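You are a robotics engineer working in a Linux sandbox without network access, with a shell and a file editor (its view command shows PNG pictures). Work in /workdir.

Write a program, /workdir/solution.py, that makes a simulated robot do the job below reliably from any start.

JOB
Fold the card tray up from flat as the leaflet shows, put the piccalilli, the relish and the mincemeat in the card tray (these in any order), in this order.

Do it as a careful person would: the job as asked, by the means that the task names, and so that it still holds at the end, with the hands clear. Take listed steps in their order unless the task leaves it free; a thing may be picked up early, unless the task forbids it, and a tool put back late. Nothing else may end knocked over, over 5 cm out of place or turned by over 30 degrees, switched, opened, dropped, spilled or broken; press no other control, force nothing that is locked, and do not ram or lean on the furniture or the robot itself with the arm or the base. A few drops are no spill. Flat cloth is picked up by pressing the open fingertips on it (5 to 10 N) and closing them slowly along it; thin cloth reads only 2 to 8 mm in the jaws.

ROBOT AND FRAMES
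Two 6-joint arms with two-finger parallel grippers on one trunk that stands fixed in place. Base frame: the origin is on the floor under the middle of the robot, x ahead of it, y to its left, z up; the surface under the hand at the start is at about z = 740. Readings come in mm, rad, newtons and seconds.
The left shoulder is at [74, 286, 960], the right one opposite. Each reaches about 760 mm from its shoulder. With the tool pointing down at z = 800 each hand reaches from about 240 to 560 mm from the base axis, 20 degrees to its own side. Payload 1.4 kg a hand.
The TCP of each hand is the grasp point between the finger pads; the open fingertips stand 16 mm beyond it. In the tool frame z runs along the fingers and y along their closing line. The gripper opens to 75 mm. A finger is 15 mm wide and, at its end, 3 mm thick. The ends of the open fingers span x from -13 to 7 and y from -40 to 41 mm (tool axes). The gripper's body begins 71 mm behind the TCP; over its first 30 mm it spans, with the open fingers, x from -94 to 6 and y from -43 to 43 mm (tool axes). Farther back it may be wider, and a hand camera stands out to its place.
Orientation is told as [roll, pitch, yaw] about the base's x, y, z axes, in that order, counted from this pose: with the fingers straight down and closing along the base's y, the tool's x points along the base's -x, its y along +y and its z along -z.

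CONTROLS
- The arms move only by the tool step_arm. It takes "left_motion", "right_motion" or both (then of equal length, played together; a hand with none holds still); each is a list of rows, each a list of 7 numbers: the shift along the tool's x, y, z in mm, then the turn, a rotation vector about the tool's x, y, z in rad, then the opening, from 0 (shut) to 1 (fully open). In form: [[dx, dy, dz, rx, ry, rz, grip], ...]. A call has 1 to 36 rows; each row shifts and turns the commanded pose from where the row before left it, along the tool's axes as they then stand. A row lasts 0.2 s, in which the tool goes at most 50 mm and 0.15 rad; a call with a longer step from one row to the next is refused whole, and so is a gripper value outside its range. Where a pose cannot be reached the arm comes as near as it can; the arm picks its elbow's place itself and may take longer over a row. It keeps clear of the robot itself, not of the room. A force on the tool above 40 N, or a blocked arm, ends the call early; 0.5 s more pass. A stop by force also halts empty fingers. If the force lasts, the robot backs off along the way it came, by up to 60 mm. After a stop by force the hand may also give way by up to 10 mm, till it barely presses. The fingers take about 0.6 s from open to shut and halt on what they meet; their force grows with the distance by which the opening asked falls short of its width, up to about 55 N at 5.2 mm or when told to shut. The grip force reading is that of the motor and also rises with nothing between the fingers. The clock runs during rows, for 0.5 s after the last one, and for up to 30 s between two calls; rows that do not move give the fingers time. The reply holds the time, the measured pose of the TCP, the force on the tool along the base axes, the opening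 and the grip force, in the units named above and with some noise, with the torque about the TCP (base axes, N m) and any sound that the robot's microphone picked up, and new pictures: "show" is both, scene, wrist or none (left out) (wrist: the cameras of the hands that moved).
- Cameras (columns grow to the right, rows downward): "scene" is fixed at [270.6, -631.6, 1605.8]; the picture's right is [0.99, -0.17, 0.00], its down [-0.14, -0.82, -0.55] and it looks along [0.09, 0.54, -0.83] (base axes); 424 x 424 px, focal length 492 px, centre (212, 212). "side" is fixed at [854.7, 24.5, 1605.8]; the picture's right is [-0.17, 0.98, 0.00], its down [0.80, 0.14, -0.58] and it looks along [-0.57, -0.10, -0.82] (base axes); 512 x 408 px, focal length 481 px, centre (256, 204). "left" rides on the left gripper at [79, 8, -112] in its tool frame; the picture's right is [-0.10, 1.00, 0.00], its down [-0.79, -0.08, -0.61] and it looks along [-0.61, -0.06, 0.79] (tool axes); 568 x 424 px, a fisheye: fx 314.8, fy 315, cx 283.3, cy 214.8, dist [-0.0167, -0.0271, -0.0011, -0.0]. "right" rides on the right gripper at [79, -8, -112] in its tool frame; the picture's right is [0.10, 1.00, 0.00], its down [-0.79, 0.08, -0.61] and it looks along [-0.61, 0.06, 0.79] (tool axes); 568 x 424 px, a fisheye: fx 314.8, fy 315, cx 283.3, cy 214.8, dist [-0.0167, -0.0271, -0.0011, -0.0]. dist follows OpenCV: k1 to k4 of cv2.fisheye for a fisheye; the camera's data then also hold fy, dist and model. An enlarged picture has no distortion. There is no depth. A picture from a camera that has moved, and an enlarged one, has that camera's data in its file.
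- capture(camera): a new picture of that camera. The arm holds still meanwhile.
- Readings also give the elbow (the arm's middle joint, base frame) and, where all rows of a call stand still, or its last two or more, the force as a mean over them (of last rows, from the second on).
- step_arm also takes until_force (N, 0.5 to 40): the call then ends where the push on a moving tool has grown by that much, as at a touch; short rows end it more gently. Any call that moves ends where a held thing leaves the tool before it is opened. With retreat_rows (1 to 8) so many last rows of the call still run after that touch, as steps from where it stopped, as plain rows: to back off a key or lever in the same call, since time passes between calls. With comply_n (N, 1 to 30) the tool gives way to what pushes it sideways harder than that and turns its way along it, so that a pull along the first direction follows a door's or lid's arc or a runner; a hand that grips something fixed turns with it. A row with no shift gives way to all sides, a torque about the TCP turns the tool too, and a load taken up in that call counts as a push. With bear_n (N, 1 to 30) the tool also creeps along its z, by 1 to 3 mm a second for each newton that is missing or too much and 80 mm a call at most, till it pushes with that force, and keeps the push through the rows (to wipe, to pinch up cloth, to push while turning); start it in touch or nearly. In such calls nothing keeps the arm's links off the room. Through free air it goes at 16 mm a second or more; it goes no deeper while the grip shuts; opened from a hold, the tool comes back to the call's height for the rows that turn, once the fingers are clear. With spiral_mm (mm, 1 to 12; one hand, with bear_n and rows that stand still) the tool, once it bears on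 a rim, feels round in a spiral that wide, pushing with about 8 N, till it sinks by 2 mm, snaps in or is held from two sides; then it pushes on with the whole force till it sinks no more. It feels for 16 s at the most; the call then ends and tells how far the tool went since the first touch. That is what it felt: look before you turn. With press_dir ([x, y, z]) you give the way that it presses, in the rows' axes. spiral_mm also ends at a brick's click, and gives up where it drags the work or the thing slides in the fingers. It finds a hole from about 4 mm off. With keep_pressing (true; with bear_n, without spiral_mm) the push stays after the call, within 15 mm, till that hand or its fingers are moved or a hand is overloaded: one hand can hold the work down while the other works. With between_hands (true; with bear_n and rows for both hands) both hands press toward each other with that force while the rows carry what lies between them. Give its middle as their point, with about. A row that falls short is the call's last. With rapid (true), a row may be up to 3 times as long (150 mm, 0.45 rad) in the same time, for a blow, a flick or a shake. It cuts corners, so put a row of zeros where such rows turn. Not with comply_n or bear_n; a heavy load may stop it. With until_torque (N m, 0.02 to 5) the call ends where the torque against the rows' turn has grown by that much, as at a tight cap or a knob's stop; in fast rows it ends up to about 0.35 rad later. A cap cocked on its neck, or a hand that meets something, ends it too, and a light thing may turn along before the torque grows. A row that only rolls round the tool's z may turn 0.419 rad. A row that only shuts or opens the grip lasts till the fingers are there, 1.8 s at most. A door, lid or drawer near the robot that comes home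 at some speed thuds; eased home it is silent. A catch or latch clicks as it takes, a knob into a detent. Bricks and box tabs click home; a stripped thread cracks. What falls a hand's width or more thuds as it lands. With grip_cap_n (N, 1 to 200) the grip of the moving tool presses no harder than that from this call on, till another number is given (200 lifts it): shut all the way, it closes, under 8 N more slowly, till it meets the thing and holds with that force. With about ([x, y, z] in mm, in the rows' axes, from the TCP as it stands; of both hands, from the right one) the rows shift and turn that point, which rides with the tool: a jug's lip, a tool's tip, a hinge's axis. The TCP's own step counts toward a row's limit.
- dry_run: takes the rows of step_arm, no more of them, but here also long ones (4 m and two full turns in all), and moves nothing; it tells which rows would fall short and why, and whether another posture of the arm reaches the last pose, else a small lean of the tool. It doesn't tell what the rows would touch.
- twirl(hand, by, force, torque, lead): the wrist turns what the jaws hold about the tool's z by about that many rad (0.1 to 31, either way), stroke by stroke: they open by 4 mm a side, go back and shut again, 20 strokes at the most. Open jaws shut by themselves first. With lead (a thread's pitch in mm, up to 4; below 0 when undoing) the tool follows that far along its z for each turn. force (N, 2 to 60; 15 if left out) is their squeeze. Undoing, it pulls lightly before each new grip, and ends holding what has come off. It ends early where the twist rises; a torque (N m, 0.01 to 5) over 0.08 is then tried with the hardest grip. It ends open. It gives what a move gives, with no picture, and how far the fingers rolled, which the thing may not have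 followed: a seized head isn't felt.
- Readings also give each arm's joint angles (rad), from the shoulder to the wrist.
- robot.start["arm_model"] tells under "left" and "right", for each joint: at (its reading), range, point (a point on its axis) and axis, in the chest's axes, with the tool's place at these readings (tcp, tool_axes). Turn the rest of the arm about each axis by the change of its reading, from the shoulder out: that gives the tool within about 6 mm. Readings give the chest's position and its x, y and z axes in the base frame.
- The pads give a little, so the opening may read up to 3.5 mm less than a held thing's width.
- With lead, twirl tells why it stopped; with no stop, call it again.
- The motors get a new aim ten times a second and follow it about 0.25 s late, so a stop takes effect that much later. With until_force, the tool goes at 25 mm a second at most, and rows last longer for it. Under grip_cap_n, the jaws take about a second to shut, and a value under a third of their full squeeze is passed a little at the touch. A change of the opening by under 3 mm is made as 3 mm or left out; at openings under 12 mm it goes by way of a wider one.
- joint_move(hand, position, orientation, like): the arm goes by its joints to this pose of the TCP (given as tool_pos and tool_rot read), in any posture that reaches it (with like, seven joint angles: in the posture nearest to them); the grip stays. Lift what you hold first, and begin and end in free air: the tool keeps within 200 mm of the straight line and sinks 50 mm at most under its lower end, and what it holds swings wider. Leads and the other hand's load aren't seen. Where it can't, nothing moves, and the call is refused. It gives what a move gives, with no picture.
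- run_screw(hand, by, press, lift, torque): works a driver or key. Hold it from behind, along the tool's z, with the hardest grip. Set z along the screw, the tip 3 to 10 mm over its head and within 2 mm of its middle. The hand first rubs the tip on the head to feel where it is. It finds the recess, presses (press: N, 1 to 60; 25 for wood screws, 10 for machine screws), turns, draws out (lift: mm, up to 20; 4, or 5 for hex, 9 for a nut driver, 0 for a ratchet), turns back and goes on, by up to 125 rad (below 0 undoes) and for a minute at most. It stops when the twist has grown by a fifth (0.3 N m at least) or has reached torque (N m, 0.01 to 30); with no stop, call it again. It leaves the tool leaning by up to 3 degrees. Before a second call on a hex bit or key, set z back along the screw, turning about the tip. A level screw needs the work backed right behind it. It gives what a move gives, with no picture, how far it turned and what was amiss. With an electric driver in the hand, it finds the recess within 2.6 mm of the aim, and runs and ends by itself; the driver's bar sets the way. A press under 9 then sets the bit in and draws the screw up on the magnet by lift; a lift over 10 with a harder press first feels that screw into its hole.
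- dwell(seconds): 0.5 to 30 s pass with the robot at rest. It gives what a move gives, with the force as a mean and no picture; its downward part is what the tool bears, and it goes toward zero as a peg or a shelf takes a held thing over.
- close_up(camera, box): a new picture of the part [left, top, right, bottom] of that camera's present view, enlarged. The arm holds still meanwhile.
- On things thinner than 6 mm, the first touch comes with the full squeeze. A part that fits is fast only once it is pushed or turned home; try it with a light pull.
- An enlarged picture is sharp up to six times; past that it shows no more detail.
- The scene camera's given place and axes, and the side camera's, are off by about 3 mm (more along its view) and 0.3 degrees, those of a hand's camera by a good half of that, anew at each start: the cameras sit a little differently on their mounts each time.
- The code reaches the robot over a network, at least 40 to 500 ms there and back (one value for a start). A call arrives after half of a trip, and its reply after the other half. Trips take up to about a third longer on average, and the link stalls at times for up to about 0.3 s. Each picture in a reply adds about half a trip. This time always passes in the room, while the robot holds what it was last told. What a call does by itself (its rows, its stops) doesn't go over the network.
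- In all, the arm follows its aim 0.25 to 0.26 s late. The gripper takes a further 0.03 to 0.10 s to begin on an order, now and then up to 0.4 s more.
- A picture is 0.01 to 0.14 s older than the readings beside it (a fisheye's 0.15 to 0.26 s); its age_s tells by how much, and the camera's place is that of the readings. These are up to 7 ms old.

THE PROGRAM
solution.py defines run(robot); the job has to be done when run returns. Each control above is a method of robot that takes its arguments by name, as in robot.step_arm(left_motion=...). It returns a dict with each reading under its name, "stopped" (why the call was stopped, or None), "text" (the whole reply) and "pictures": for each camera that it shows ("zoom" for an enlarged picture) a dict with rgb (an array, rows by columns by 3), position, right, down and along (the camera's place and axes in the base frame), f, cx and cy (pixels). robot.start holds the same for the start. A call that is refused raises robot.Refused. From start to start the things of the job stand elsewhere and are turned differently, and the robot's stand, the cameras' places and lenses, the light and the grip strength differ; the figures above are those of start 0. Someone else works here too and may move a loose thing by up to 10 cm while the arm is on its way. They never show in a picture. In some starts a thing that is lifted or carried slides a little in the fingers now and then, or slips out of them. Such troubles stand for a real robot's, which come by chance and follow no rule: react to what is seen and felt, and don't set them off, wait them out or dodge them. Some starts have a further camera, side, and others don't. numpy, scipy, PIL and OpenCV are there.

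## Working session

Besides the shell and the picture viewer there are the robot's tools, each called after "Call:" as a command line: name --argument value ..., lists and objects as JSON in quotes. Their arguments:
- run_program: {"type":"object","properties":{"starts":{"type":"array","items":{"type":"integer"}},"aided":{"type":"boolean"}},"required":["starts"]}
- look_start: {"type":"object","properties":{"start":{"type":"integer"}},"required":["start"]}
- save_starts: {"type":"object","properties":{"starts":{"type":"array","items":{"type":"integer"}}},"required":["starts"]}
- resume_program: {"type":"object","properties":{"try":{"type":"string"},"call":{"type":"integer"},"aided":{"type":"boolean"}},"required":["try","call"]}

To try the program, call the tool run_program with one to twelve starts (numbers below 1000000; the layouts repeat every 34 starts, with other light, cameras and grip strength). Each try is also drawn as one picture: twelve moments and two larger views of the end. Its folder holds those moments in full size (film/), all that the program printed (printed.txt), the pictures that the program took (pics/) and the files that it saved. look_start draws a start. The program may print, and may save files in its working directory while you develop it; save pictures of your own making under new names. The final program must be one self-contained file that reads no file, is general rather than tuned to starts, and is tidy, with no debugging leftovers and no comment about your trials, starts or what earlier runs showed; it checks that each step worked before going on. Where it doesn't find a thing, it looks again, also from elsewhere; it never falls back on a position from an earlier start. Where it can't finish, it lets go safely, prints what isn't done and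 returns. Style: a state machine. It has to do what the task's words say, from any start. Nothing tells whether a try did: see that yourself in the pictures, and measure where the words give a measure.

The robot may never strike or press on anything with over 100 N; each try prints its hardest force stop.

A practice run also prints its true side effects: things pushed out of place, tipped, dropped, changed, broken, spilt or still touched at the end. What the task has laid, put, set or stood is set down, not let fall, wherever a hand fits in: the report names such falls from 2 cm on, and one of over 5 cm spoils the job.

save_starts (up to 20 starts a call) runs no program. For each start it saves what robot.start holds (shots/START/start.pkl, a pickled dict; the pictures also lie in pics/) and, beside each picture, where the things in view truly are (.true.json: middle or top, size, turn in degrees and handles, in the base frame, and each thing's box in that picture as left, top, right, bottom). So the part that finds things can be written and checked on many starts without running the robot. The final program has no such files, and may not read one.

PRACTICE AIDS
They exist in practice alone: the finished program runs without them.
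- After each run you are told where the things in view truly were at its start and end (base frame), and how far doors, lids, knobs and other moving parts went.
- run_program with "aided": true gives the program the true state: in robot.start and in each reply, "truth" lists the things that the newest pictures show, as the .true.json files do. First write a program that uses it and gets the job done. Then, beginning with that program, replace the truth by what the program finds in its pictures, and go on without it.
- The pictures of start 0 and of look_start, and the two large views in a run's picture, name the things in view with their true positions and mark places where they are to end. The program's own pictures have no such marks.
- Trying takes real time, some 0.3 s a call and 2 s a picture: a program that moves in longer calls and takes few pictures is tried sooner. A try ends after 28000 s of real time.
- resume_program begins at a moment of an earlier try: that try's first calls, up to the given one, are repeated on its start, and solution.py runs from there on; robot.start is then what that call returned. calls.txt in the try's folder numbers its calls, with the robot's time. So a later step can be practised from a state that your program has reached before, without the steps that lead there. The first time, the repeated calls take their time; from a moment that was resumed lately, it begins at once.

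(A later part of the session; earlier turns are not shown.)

```bash
cd /workdir && ls -la . src dev tmp runs | head -150 && wc -l src/*.py
```

```text
.:
total 252
drwxr-xr-x 10 agent agent   4096 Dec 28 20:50 .
drwxr-xr-x 22 root  root    4096 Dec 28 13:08 ..
drwxr-xr-x  2 agent agent   4096 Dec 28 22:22 __pycache__
drwxr-xr-x  2 agent agent   4096 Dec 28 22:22 dev
drwxr-xr-x  2 agent agent   4096 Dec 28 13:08 pics
drwxr-xr-x 88 agent agent   4096 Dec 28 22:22 runs
drwxr-xr-x 36 agent agent   4096 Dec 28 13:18 shots
-rw-r--r--  1 agent agent 198886 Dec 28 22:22 solution.py
drwxr-xr-x  2 agent agent   4096 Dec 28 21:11 src
drwxr-xr-x  3 agent agent   4096 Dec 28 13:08 start0
drwxr-xr-x  2 agent agent   4096 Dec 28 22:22 tmp

dev:
total 328
drwxr-xr-x  2 agent agent  4096 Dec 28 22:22 .
drwxr-xr-x 10 agent agent  4096 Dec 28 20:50 ..
-rw-r--r--  1 agent agent   312 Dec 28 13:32 cal16.py
-rw-r--r--  1 agent agent   321 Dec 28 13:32 cal2.py
-rw-r--r--  1 agent agent  1056 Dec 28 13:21 e1.py
-rw-r--r--  1 agent agent   985 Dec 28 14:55 e10.py
-rw-r--r--  1 agent agent  1095 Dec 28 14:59 e11.py
-rw-r--r--  1 agent agent  1078 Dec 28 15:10 e12.py
-rw-r--r--  1 agent agent  2072 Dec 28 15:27 e13.py
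-rw-r--r--  1 agent agent  2818 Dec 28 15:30 e14.py
-rw-r--r--  1 agent agent  2899 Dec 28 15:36 e15.py
-rw-r--r--  1 agent agent  1922 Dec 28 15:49 e16.py
-rw-r--r--  1 agent agent  3073 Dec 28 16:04 e17.py
-rw-r--r--  1 agent agent  1939 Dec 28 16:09 e18.py
-rw-r--r--  1 agent agent  2415 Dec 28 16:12 e19.py
-rw-r--r--  1 agent agent   948 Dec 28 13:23 e2.py
-rw-r--r--  1 agent agent  1601 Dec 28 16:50 e20.py
-rw-r--r--  1 agent agent  1618 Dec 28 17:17 e21.py
-rw-r--r--  1 agent agent  1635 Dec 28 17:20 e22.py
-rw-r--r--  1 agent agent  1365 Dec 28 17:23 e23.py
-rw-r--r--  1 agent agent  1493 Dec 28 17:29 e24.py
-rw-r--r--  1 agent agent  1243 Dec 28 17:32 e25.py
-rw-r--r--  1 agent agent  1670 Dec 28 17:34 e26.py
-rw-r--r--  1 agent agent  1236 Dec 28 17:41 e27.py
-rw-r--r--  1 agent agent    85 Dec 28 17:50 e28.py
-rw-r--r--  1 agent agent   967 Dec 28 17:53 e29.py
-rw-r--r--  1 agent agent   941 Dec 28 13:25 e3.py
-rw-r--r--  1 agent agent   350 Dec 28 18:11 e30.py
-rw-r--r--  1 agent agent   966 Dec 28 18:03 e31.py
-rw-r--r--  1 agent agent  1861 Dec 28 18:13 e32.py
-rw-r--r--  1 agent agent   226 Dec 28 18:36 e33.py
-rw-r--r--  1 agent agent   104 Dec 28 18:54 e34.py
-rw-r--r--  1 agent agent   174 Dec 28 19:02 e35.py
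-rw-r--r--  1 agent agent   141 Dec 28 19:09 e36.py
-rw-r--r--  1 agent agent  1017 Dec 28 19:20 e37.py
-rw-r--r--  1 agent agent    88 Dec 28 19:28 e38.py
-rw-r--r--  1 agent agent   794 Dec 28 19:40 e39.py
-rw-r--r--  1 agent agent  1012 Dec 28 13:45 e4.py
-rw-r--r--  1 agent agent   193 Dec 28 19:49 e40.py
-rw-r--r--  1 agent agent   268 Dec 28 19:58 e41.py
-rw-r--r--  1 agent agent   598 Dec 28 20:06 e42.py
-rw-r--r--  1 agent agent   297 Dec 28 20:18 e43.py
-rw-r--r--  1 agent agent   124 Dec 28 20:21 e44.py
-rw-r--r--  1 agent agent   454 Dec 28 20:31 e45.py
-rw-r--r--  1 agent agent   410 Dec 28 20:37 e46.py
-rw-r--r--  1 agent agent  1187 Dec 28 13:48 e5.py
-rw-r--r--  1 agent agent  1355 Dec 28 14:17 e6.py
-rw-r--r--  1 agent agent  1217 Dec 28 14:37 e7.py
-rw-r--r--  1 agent agent  1638 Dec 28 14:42 e8.py
-rw-r--r--  1 agent agent   626 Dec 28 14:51 e9.py
-rw-r--r--  1 agent agent  6667 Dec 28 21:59 hook.py
-rw-r--r--  1 agent agent  1111 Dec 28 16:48 k1.py
-rw-r--r--  1 agent agent  3763 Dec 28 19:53 k10.py
-rw-r--r--  1 agent agent  4944 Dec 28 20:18 k11.py
-rw-r--r--  1 agent agent  1284 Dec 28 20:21 k12.py
-rw-r--r--  1 agent agent  1441 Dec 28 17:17 k2.py
-rw-r--r--  1 agent agent   984 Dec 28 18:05 k3.py
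-rw-r--r--  1 agent agent  1948 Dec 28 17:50 k4.py
-rw-r--r--  1 agent agent  3120 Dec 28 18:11 k5.py
-rw-r--r--  1 agent agent  2847 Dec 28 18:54 k6.py
-rw-r--r--  1 agent agent  1343 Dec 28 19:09 k7.py
-rw-r--r--  1 agent agent  1732 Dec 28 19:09 k8.py
-rw-r--r--  1 agent agent  2455 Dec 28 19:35 k9.py
-rw-r--r--  1 agent agent  6608 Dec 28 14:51 lib.py
-rw-r--r--  1 agent agent  7525 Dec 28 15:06 lib2.py
-rw-r--r--  1 agent agent  9159 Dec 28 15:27 lib3.py
-rw-r--r--  1 agent agent  9871 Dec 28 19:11 lib4.py
-rw-r--r--  1 agent agent 14594 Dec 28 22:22 old_folding.py
-rw-r--r--  1 agent agent   849 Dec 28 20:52 survey0.py
-rw-r--r--  1 agent agent  2351 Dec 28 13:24 vis.py
-rw-r--r--  1 agent agent  1966 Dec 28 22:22 x1.py

runs:
total 352
drwxr-xr-x 88 agent agent 4096 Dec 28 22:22 .
drwxr-xr-x 10 agent agent 4096 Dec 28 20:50 ..
drwxr-xr-x  4 agent agent 4096 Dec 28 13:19 003_start0
drwxr-xr-x  4 agent agent 4096 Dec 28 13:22 004_start19
drwxr-xr-x  4 agent agent 4096 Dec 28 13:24 005_start16
drwxr-xr-x  4 agent agent 4096 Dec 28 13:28 006_start16
drwxr-xr-x  4 agent agent 4096 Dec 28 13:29 006_start2
drwxr-xr-x  4 agent agent 4096 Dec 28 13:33 007_start16
drwxr-xr-x  4 agent agent 4096 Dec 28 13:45 008_start16
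drwxr-xr-x  4 agent agent 4096 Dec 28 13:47 009_start16
drwxr-xr-x  4 agent agent 4096 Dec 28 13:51 010_start16
drwxr-xr-x  4 agent agent 4096 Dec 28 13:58 011_start2
drwxr-xr-x  4 agent agent 4096 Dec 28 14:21 012_start2
drwxr-xr-x  4 agent agent 4096 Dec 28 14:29 013_start16
drwxr-xr-x  4 agent agent 4096 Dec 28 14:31 014_start16
drwxr-xr-x  4 agent agent 4096 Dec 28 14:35 015_start16
drwxr-xr-x  4 agent agent 4096 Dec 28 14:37 016_start16
drwxr-xr-x  4 agent agent 4096 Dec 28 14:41 017_start16
drwxr-xr-x  4 agent agent 4096 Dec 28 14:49 018_start16
drwxr-xr-x  4 agent agent 4096 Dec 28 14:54 019_start16
drwxr-xr-x  4 agent agent 4096 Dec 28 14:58 020_start16
drwxr-xr-x  4 agent agent 4096 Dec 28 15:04 021_start16
drwxr-xr-x  4 agent agent 4096 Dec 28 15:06 022_start2
drwxr-xr-x  4 agent agent 4096 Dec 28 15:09 023_start2
drwxr-xr-x  4 agent agent 4096 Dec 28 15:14 024_start2
drwxr-xr-x  4 agent agent 4096 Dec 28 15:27 025_start2
drwxr-xr-x  4 agent agent 4096 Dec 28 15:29 026_start2
drwxr-xr-x  4 agent agent 4096 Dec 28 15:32 027_start2
drwxr-xr-x  4 agent agent 4096 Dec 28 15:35 028_start2
drwxr-xr-x  4 agent agent 4096 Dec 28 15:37 029_start2
drwxr-xr-x  4 agent agent 4096 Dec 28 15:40 030_start2
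drwxr-xr-x  4 agent agent 4096 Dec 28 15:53 031_start2
drwxr-xr-x  4 agent agent 4096 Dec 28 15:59 032_start2
drwxr-xr-x  4 agent agent 4096 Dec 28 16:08 033_start2
drwxr-xr-x  4 agent agent 4096 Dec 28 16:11 034_start2
drwxr-xr-x  4 agent agent 4096 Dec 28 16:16 035_start2
drwxr-xr-x  4 agent agent 4096 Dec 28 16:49 036_start2
drwxr-xr-x  4 agent agent 4096 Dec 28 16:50 037_start2
drwxr-xr-x  4 agent agent 4096 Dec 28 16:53 038_start2
drwxr-xr-x  4 agent agent 4096 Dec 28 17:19 039_start2
drwxr-xr-x  4 agent agent 4096 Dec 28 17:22 040_start2
drwxr-xr-x  4 agent agent 4096 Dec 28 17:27 041_start2
drwxr-xr-x  4 agent agent 4096 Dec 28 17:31 042_start2
drwxr-xr-x  4 agent agent 4096 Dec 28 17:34 043_start2
drwxr-xr-x  4 agent agent 4096 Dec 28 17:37 044_start2
drwxr-xr-x  4 agent agent 4096 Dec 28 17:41 045_start2
drwxr-xr-x  4 agent agent 4096 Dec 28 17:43 046_start2
drwxr-xr-x  4 agent agent 4096 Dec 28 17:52 047_start2
drwxr-xr-x  4 agent agent 4096 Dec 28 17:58 048_start2
drwxr-xr-x  4 agent agent 4096 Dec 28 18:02 049_start2
drwxr-xr-x  4 agent agent 4096 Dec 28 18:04 050_start2
drwxr-xr-x  4 agent agent 4096 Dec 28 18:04 051_start2
drwxr-xr-x  4 agent agent 4096 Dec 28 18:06 052_start2
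drwxr-xr-x  4 agent agent 4096 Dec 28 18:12 053_start2
drwxr-xr-x  4 agent agent 4096 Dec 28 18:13 054_start2
drwxr-xr-x  4 agent agent 4096 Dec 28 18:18 055_start2
drwxr-xr-x  4 agent agent 4096 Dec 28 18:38 056_start2
drwxr-xr-x  4 agent agent 4096 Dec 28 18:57 057_start2
drwxr-xr-x  4 agent agent 4096 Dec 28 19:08 058_start2
  108 src/10_head.py
  141 src/20_arm.py
  245 src/30_motion.py
  129 src/40_tray.py
  319 src/50_vision.py
  272 src/60_folding.py
  191 src/70_moving.py
  320 src/90_job.py
 1725 total
```

```bash
cd /workdir && cat src/10_head.py src/20_arm.py src/30_motion.py
```

```text
"""Folds a card tray up from its flat blank and stands three jars in it.

The hand cameras find the blank, whose known outline also calibrates the arms.
A state machine then looks at the tray, picks the next step from what it sees,
does that step and looks again.

Lengths are in mm, forces in N and angles in degrees, except joint angles (rad).
The tray's frame has its origin on the table under the middle of the base, x across
the tray away from the robot, y along it to the left and z up.  A long wall is
named by the sign of x (`side`), an end by the sign of y (`end`).
"""
import collections
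import itertools
import re
from dataclasses import astuple, dataclass, field, replace

import cv2
import numpy as np
from scipy import ndimage
from scipy.optimize import least_squares
from scipy.spatial.transform import Rotation

TABLE = 740.0
SIGNS = (1, -1)
HANDS = {1: "left", -1: "right"}


class Trouble(Exception):
    """A step cannot go on; the state machine lets go, looks and decides anew."""


# ---------------------------------------------------------------------- geometry

def vec(*values):
    return np.array(values, float)


def from_rotvec(v):
    return cv2.Rodrigues(np.asarray(v, float))[0]


def to_rotvec(matrix):
    return Rotation.from_matrix(matrix).as_rotvec()


def cos_sin(degrees):
    return vec(np.cos(np.radians(degrees)), np.sin(np.radians(degrees)))


def rot_x(degrees):
    c, s = cos_sin(degrees)
    return np.array([[1, 0, 0], [0, c, -s], [0, s, c]])


def rot_y(degrees):
    c, s = cos_sin(degrees)
    return np.array([[c, 0, s], [0, 1, 0], [-s, 0, c]])


def rot_z(degrees):
    c, s = cos_sin(degrees)
    return np.array([[c, -s, 0], [s, c, 0], [0, 0, 1]])


def tan(degrees):
    return np.tan(np.radians(degrees))


def norm(v):
    return np.linalg.norm(v, axis=-1)


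def segment_gaps(a0, a1, b0, b1):
    """Distances between the segments a0-a1 and b0-b1."""
    u, v, w = a1 - a0, b1 - b0, a0 - b0
    uu, uv, vv, uw, vw = ((p * q).sum(-1) for p, q in ((u, u), (u, v), (v, v), (u, w), (v, w)))
    s = np.clip((uv * vw - vv * uw) / (uu * vv - uv * uv + 1e-6), 0, 1)
    t = np.clip((uv * s + vw) / (vv + 1e-9), 0, 1)
    s = np.clip((uv * t - uw) / (uu + 1e-9), 0, 1)
    return norm(w + s[..., None] * u - t[..., None] * v)


@dataclass(frozen=True)
class Frame:
    """A frame that lies on the table, turned by `yaw` from the base frame."""
    x: float = 0.0
    y: float = 0.0
    yaw: float = 0.0

    @property
    def origin(self):
        return vec(self.x, self.y, TABLE)

    @property
    def axes(self):
        return rot_z(self.yaw)

    def to_base(self, points):
        return np.asarray(points, float) @ self.axes.T + self.origin

    def from_base(self, points):
        return (np.asarray(points, float) - self.origin) @ self.axes

    def toward(self, other, part):
        here, there = (vec(f.x, f.y, f.yaw) for f in (self, other))
        return Frame(*(here + (there - here) * part))


# -------------------------------------------------------------------------- arms

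DOWN = np.diag([-1.0, 1.0, -1.0])       # fingers down, closing along y, camera toward the robot
TIP = vec(0, 0, 16)                     # between the fingertips, in the tool frame
FULL = 75.0                             # widest opening
JOINT_LOW = vec(-2.58, -1.536, 0.035, -1.536, -1.536, -2.059)
JOINT_HIGH = vec(2.58, 2.059, 3.054, 1.536, 1.536, 2.059)
UPPER_ARM, FOREARM, WRIST, HAND = 264.0, vec(-60, 0, 245), 74.0, vec(44, 0, 166.3)
SERVO_STIFFNESS = vec(300, 380, 330, 10, 11, 8) * 1e3         # N mm / rad, seen by the motors
LINK_STIFFNESS = vec(1200, 1200, 1200, 100, 100, 100) * 1e3   # N mm / rad, not seen by them
JOINT_FRICTION = vec(1.5, 2, 1.5, 0.15, 0.15, 0.1) * 1e3      # N mm
PLATFORM_FRONT, PLATFORM_TOP = 161.0, 870.0                   # the arms keep out of this block

# Capsules round the arm: link, one end, other end, radius.
CAPSULES = np.array([
    [0, 0, 0, 0, 3, -3, 264, 48], [1, -42, 5, -30, -72, -2, 9, 86],
    [1, -63, -4, 59, -43, 2, 244, 29], [1, -67, -1, 244, -58, 2, 258, 46],
    [2, -73, 1, 51, -75, 1, 81, 30], [2, 0, 3, 1, -40, -14, 59, 16],
    [3, -53, 13, -202, -41, -6, -140, 26], [3, -99, -40, -81, -89, 45, -71, 11],
    [3, -18, -45, -79, -15, 49, -86, 10], [3, -100, 0, -56, -2, 7, 3, 9],
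    [3, -16, -10, -48, 16, 6, -1, 8], [3, 10, 1, -112, 92, 2, -123, 10]], float)

# Balls round the hand: x, y, z, radius.  A finger's y counts from its pad.
FINGER_BALLS = np.array([
    [1, 3, 12, 5], [1, 4, -8, 6], [-1, 8, -30, 9], [-4, 12, -52, 13], [-14, 3, -3, 5],
    [-28, 3, -16, 5], [-42, 4, -28, 6], [-62, 5, -44, 7], [-85, 6, -58, 8]], float)
BODY_BALLS = np.array([
    [-20, 30, -92, 24], [-20, -30, -92, 24], [-72, 30, -92, 24], [-72, -30, -92, 24],
    [-44, 0, -150, 40], [35, 0, -125, 14], [84, 0, -122, 22]], float)


def across(sign):
    """Fingers down and closing along x, with the camera toward that hand's own side."""
    return rot_z(-90 * sign) @ DOWN


def links(q, sign):
    """Origin and axes of the upper arm, the forearm, the wrist and the tool."""
    q = np.degrees(q)
    swing = rot_z(q[0])
    upper, fore, wrist = (swing @ rot_y(a) for a in np.cumsum(q[1:4]))
    tool = wrist @ rot_x(q[4]) @ rot_z(q[5])
    shoulder = vec(60, 300 * sign, 960) + 20 * swing[:, 0]
    elbow = shoulder + UPPER_ARM * upper[:, 2]
    pitch = elbow + fore @ FOREARM
    tcp = pitch + WRIST * wrist[:, 2] + tool @ HAND
    return (shoulder, upper), (elbow, fore), (pitch, wrist), (tcp, tool)


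def forward(q, sign):
    return links(q, sign)[3]


def inverse(position, axes, sign):
    """Joint angles for a pose of the tool, and the mm of reach that are left there."""
    w = position - axes @ HAND - vec(60, 300 * sign, 960)
    swing = np.arctan2(w[1], w[0])
    m = rot_z(-np.degrees(swing)) @ axes
    pitch = np.arctan2(m[0, 2], m[2, 2]) % (2 * np.pi)
    out = np.hypot(w[0], w[1]) - 20 - WRIST * np.sin(pitch)
    up = w[2] - WRIST * np.cos(pitch)
    span, fore, crook = np.hypot(out, up), norm(FOREARM), np.arctan2(-FOREARM[0], FOREARM[2])
    elbow = np.arccos(np.clip((span**2 - UPPER_ARM**2 - fore**2) / (2 * UPPER_ARM * fore), -1, 1))
    lift = np.arctan2(out, up) - np.arctan2(fore * np.sin(elbow), UPPER_ARM + fore * np.cos(elbow))
    q = vec(swing, lift, elbow + crook, pitch - lift - elbow - crook,
            np.arcsin(np.clip(-m[1, 2], -1, 1)), np.arctan2(m[1, 0], m[1, 1]))
    return q, UPPER_ARM + fore - span


def jacobian(q, sign):
    (shoulder, upper), (elbow, _), (pitch, wrist), (tcp, tool) = links(q, sign)
    yaw = pitch + WRIST * wrist[:, 2]
    points = np.array([vec(60, 300 * sign, 0), shoulder, elbow, pitch, yaw, yaw])
    axes = np.array([vec(0, 0, 1), upper[:, 1], upper[:, 1], upper[:, 1], wrist[:, 0], tool[:, 2]])
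    return np.vstack([np.cross(axes, tcp - points).T, axes.T])


def capsule_ends(q, sign):
    frames = links(q, sign)
    origins = np.array([frames[int(k)][0] for k in CAPSULES[:, 0]])
    axes = np.array([frames[int(k)][1] for k in CAPSULES[:, 0]])
    return [origins + np.einsum("cij,cj->ci", axes, CAPSULES[:, k:k + 3]) for k in (1, 4)]


def gap_between_arms(q_left, q_right):
    (a0, a1), (b0, b1) = capsule_ends(q_left, 1), capsule_ends(q_right, -1)
    gaps = segment_gaps(a0[:, None], a1[:, None], b0[None], b1[None])
    return (gaps - CAPSULES[:, 7][:, None] - CAPSULES[:, 7][None]).min()


def gap_to_platform(q, sign):
    a, b = (ends[3:] for ends in capsule_ends(q, sign))
    p = a + (b - a) * np.linspace(0, 1, 6)[:, None, None]
    gaps = np.hypot(np.maximum(p[..., 0] - PLATFORM_FRONT + 25, 0),
                    np.maximum(p[..., 2] - PLATFORM_TOP + 25, 0))
    return (gaps - CAPSULES[3:, 7] - 25).min()


def hand_balls(position, axes, opening):
    """Centres and radii of the balls round a hand whose TCP is at `position`."""
    finger = FINGER_BALLS + vec(0, opening / 2, 0, 0)
    balls = np.vstack([finger, finger * vec(1, -1, 1, 1), BODY_BALLS])
    return position + balls[:, :3] @ axes.T, balls[:, 3]


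def read_pose(reply, sign):
    hand = HANDS[sign]
    turn = Rotation.from_euler("xyz", reply[hand + "_tool_rot"]).as_matrix()
    return vec(*reply[hand + "_tool_pos"]), turn @ DOWN


@dataclass
class Calibration:
    """How an arm truly differs from its readings."""
    sign: int
    values: np.ndarray = field(default_factory=lambda: np.zeros(15))
    tip_lift: float = 0.0

    # Likely size of the values: joint zeros, shift of the base, shift and turn of the camera.
    SPREAD = vec(.015, .02, .02, .08, .04, .03, 20, 10, 10, 2, 2, 3, .004, .004, .004)

    def true_pose(self, q):
        position, axes = forward(q + self.values[:6], self.sign)
        return position + self.values[6:9] + vec(0, 0, self.tip_lift), axes

    def joints(self, position, axes):
        """The joint readings at a true pose, and the mm of reach that are left."""
        q, spare = inverse(position - self.values[6:9] - vec(0, 0, self.tip_lift), axes, self.sign)
        return q - self.values[:6], spare

    def camera(self, q):
        """Place of the hand's camera, and its right, down and along as columns."""
        position, axes = self.true_pose(q)
        s = self.sign
        mount = Rotation.from_matrix([[-0.0975 * s, -0.7867, -0.6096],
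                                      [0.9952, -0.077 * s, -0.0597 * s],
                                      [0, -0.6125, 0.7904]]).as_matrix()
        place = position - vec(0, 0, self.tip_lift) + axes @ (vec(79, 8 * s, -112) + self.values[9:12])
        return place, axes @ from_rotvec(self.values[12:15]) @ mount


# ------------------------------------------------------------------------ motion

@dataclass
class Way:
    """A waypoint: the tool point `tip` is at `at`, with the tool's axes `axes`.

    The joints are soft, so a force or torque that the tip is to exert is turned
    into a command that lies beyond the pose.  What is None stays as it was,
    except that a waypoint without `force` and `torque` exerts none.
    """
    at: tuple = None
    axes: np.ndarray = None
    opening: float = None
    rows: int = 1
    tip: np.ndarray = None
    force: tuple = None
    torque: tuple = None
    keep: bool = False


def wait(rows=2, opening=None):
    """Rows in which the pose and the push stay as they are."""
    return Way(opening=opening, rows=rows, keep=True)


@dataclass
class Aim:
    """What an arm is told in one row: true pose, push, opening, and the pose to command."""
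    position: np.ndarray
    axes: np.ndarray
    wrench: np.ndarray
    opening: float
    tip: np.ndarray
    command: tuple = None


class Arms:
    """Moves both arms along waypoints that are given in a frame on the table."""

    def __init__(self, robot):
        self.robot = robot
        self.reply = robot.start
        self.frame = Frame()
        self.calibration = {s: Calibration(s) for s in SIGNS}
        self.aim = {}
        self.clicks = 0
        self.exact = True
        self.surroundings = None
        for sign in SIGNS:
            self.take_command(sign, read_pose(self.reply, sign), self.width(sign))

    # ---- readings

    def width(self, sign):
        return min(FULL, self.reply[HANDS[sign] + "_width"])

    def grip_force(self, sign):
        return self.reply[HANDS[sign] + "_grip_force"]

    def joints(self, sign):
        return inverse(*read_pose(self.reply, sign), sign)[0]

    def motor_torques(self, sign):
        hand = HANDS[sign]
        wrench = np.r_[self.reply[hand + "_wrist_force"], 1e3 * vec(*self.reply[hand + "_wrist_torque"])]
        return -jacobian(self.joints(sign), sign).T @ wrench

    def force(self, sign):
        """The force that the tip exerts, in the frame's axes."""
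        jac = jacobian(self.joints(sign), sign)
        lever = read_pose(self.reply, sign)[1] @ self.aim[sign].tip
        per_newton = jac[:3].T + jac[3:].T @ np.cross(lever, np.eye(3)).T
        force = np.linalg.lstsq(per_newton / JOINT_FRICTION[:, None],
                                self.motor_torques(sign) / JOINT_FRICTION, rcond=None)[0]
        return force @ self.frame.axes

    def where(self, sign, tip=None):
        """Where a tool point truly is, in the frame; the last waypoint's tip by default."""
        q = self.joints(sign) - self.motor_torques(sign) / LINK_STIFFNESS
        position, axes = self.calibration[sign].true_pose(q)
        return self.frame.from_base(position + axes @ (self.aim[sign].tip if tip is None else tip))

    # ---- planning

    def take_command(self, sign, command, opening):
        """Go on from a commanded pose, with no push."""
        position, axes = self.calibration[sign].true_pose(inverse(*command, sign)[0])
        self.aim[sign] = Aim(position, axes, np.zeros(6), opening, TIP, command)

    def recalibrated(self):
        for sign, aim in list(self.aim.items()):
            self.take_command(sign, aim.command, aim.opening)

    def resolve(self, way, last):
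        """The aim at the end of a waypoint."""
        tip = last.tip if way.keep else TIP if way.tip is None else way.tip
        axes = last.axes if way.axes is None else self.frame.axes @ way.axes
        point = last.position + last.axes @ tip if way.at is None else self.frame.to_base(way.at)
        wrench = last.wrench
        if not way.keep:
            force, torque = (self.frame.axes @ vec(*(v or (0, 0, 0))) for v in (way.force, way.torque))
            wrench = np.r_[force, np.cross(axes @ tip, force) + torque]
        opening = last.opening if way.opening is None else way.opening
        return Aim(point - axes @ tip, axes, wrench, opening, tip)

    def commanded_joints(self, sign, aim):
        """Joint angles to command for an aim, and the room (about mm) left to their limits."""
        q, spare = self.calibration[sign].joints(aim.position, aim.axes)
        if aim.wrench.any():
            q = q + jacobian(q, sign).T @ aim.wrench * (1 / SERVO_STIFFNESS + 1 / LINK_STIFFNESS)
        return q, min(3 * spare + 6, 200 * (q - JOINT_LOW).min(), 200 * (JOINT_HIGH - q).min())

    def room(self, sign, ways):
        """The least room that an arm has at these waypoints: to its limits, the platform and the surroundings."""
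        aim, least = self.aim[sign], np.inf
        for way in ways:
            aim = self.resolve(way, aim)
            q, room = self.commanded_joints(sign, aim)
            least = min(least, room, gap_to_platform(q, sign))
            if self.surroundings:
                centres, radii = hand_balls(aim.position, aim.axes, aim.opening)
                least = min(least, (self.surroundings.clearance(centres) - radii).min() - 10)
        return least

    def roomiest(self, options, build, enough=14):
        """The first option whose waypoints {hand: ways} have enough room, else the roomiest."""
        best, most = None, -np.inf
        for option in options:
            room = min(self.room(sign, ways) for sign, ways in build(option).items())
            if room >= enough:
                return option
            if room > most:
                best, most = option, room
        return best

    def interpolate(self, sign, ways):
        """One aim for each row."""
        last, aims = self.aim[sign], []
        for way in ways:
            end = self.resolve(way, last)
            start, stop = (a.position + a.axes @ end.tip for a in (last, end))
            turn = to_rotvec(last.axes.T @ end.axes)
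            command = forward(self.commanded_joints(sign, end)[0], sign)
            rows = int(np.ceil(max(way.rows, norm(command[0] - last.command[0]) / 30, norm(stop - start) / 30,
                                   norm(to_rotvec(last.command[1].T @ command[1])) / 0.11)))
            for part in np.arange(1, rows + 1) / rows:
                axes = last.axes @ from_rotvec(turn * part)
                aim = Aim(start + (stop - start) * part - axes @ end.tip, axes,
                          last.wrench + (end.wrench - last.wrench) * part,
                          last.opening + (end.opening - last.opening) * part, end.tip)
                q, room = self.commanded_joints(sign, aim)
                if room < -12:
                    raise Trouble(f"a pose is out of the {HANDS[sign]} arm's reach")
                aim.command = forward(np.clip(q, JOINT_LOW + 0.01, JOINT_HIGH - 0.01), sign)
                aims.append(aim)
            last = aims[-1]
        return aims

    def as_rows(self, sign, aims):
        (position, axes), rows = self.aim[sign].command, []
        for aim in aims:
            shift, turn = (aim.command[0] - position) @ axes, to_rotvec(axes.T @ aim.command[1])
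            shift, turn = shift / max(1, norm(shift) / 49), turn / max(1, norm(turn) / 0.149)
            position, axes = position + axes @ shift, axes @ from_rotvec(turn)
            aim.command = position, axes
            rows.append([*map(float, shift), *map(float, turn), float(np.clip(aim.opening / FULL, 0, 1))])
        return rows

    # ---- moving

    def note(self, reply):
        self.reply = reply
        for heard in re.findall(r"heard: (.*)", reply["text"]):
            self.clicks += heard.count("click")

    def resync(self):
        """A stop resets the commanded poses to about where the arms are."""
        self.dwell(0.5)
        self.exact = False
        for sign in SIGNS:
            self.take_command(sign, read_pose(self.reply, sign), self.aim[sign].opening)

    def make_exact(self):
        """In free air, give the commanded poses outright, so that they are known again after a stop."""
        for sign in () if self.exact else SIGNS:
            position, axes = self.aim[sign].command
            turn = Rotation.from_matrix(axes @ DOWN).as_euler("xyz")
            self.note(self.robot.joint_move(hand=HANDS[sign], position=position.tolist(), orientation=turn.tolist()))
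        self.exact = True

    def dwell(self, seconds):
        self.note(self.robot.dwell(seconds=seconds))

    def move(self, ways, carrying=False):
        """Play the waypoints {hand: ways} together.

        The robot stops where a grip slackens.  On card that is part of the work and
        the rest is played; when `carrying` it raises Trouble, as does any other stop.
        """
        plan = {sign: self.interpolate(sign, w) for sign, w in ways.items()}
        length = max(map(len, plan.values()))
        for sign in SIGNS:
            aims = plan.setdefault(sign, [self.aim[sign]])
            aims += aims[-1:] * (length - len(aims))
        done = 0
        while done < length:
            batch = {sign: [replace(a) for a in aims[done:done + 36]] for sign, aims in plan.items()}
            rows = {HANDS[sign] + "_motion": self.as_rows(sign, aims) for sign, aims in batch.items()}
            try:
                self.note(self.robot.step_arm(**rows))
            except self.robot.Refused as refusal:
                raise Trouble(f"a move was refused: {refusal}") from refusal
            stopped, fell_short = self.reply["stopped"], "out of reach" in self.reply["text"]
            row = re.search(r"row (\d+)", stopped or "")
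            played = min(int(row[1]) if row else 36, length - done)
            for sign, aims in batch.items():
                self.aim[sign] = aims[played - 1]
            done += played
            if stopped or fell_short:
                self.resync()
                if fell_short or carrying or "left the tool" not in stopped:
                    raise Trouble(stopped or "a move fell short")

    def land(self, ways, push=9):
        """Set fingertips down {hand: way} by a move straight down; gives where they came to rest."""
        depth = dict.fromkeys(ways, 9)

        def at(sign, height, rows):
            return replace(ways[sign], at=vec(*ways[sign].at) + vec(0, 0, height), rows=rows)

        self.move({s: [at(s, 35, 1), at(s, 10, 2), at(s, -depth[s], 4), wait()] for s in ways})
        for _ in range(4):
            loose = [s for s in ways if -self.force(s)[2] < push]
            if not loose:
                break
            for sign in loose:
                depth[sign] += 3
            self.move({s: [at(s, -depth[s], 2), wait(1)] for s in loose})
        return {sign: self.where(sign) for sign in ways}

    def picture(self, sign):
        picture = self.robot.capture(camera=HANDS[sign])["pictures"][HANDS[sign]]
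        return View(picture, self.joints(sign), self.calibration[sign])
```

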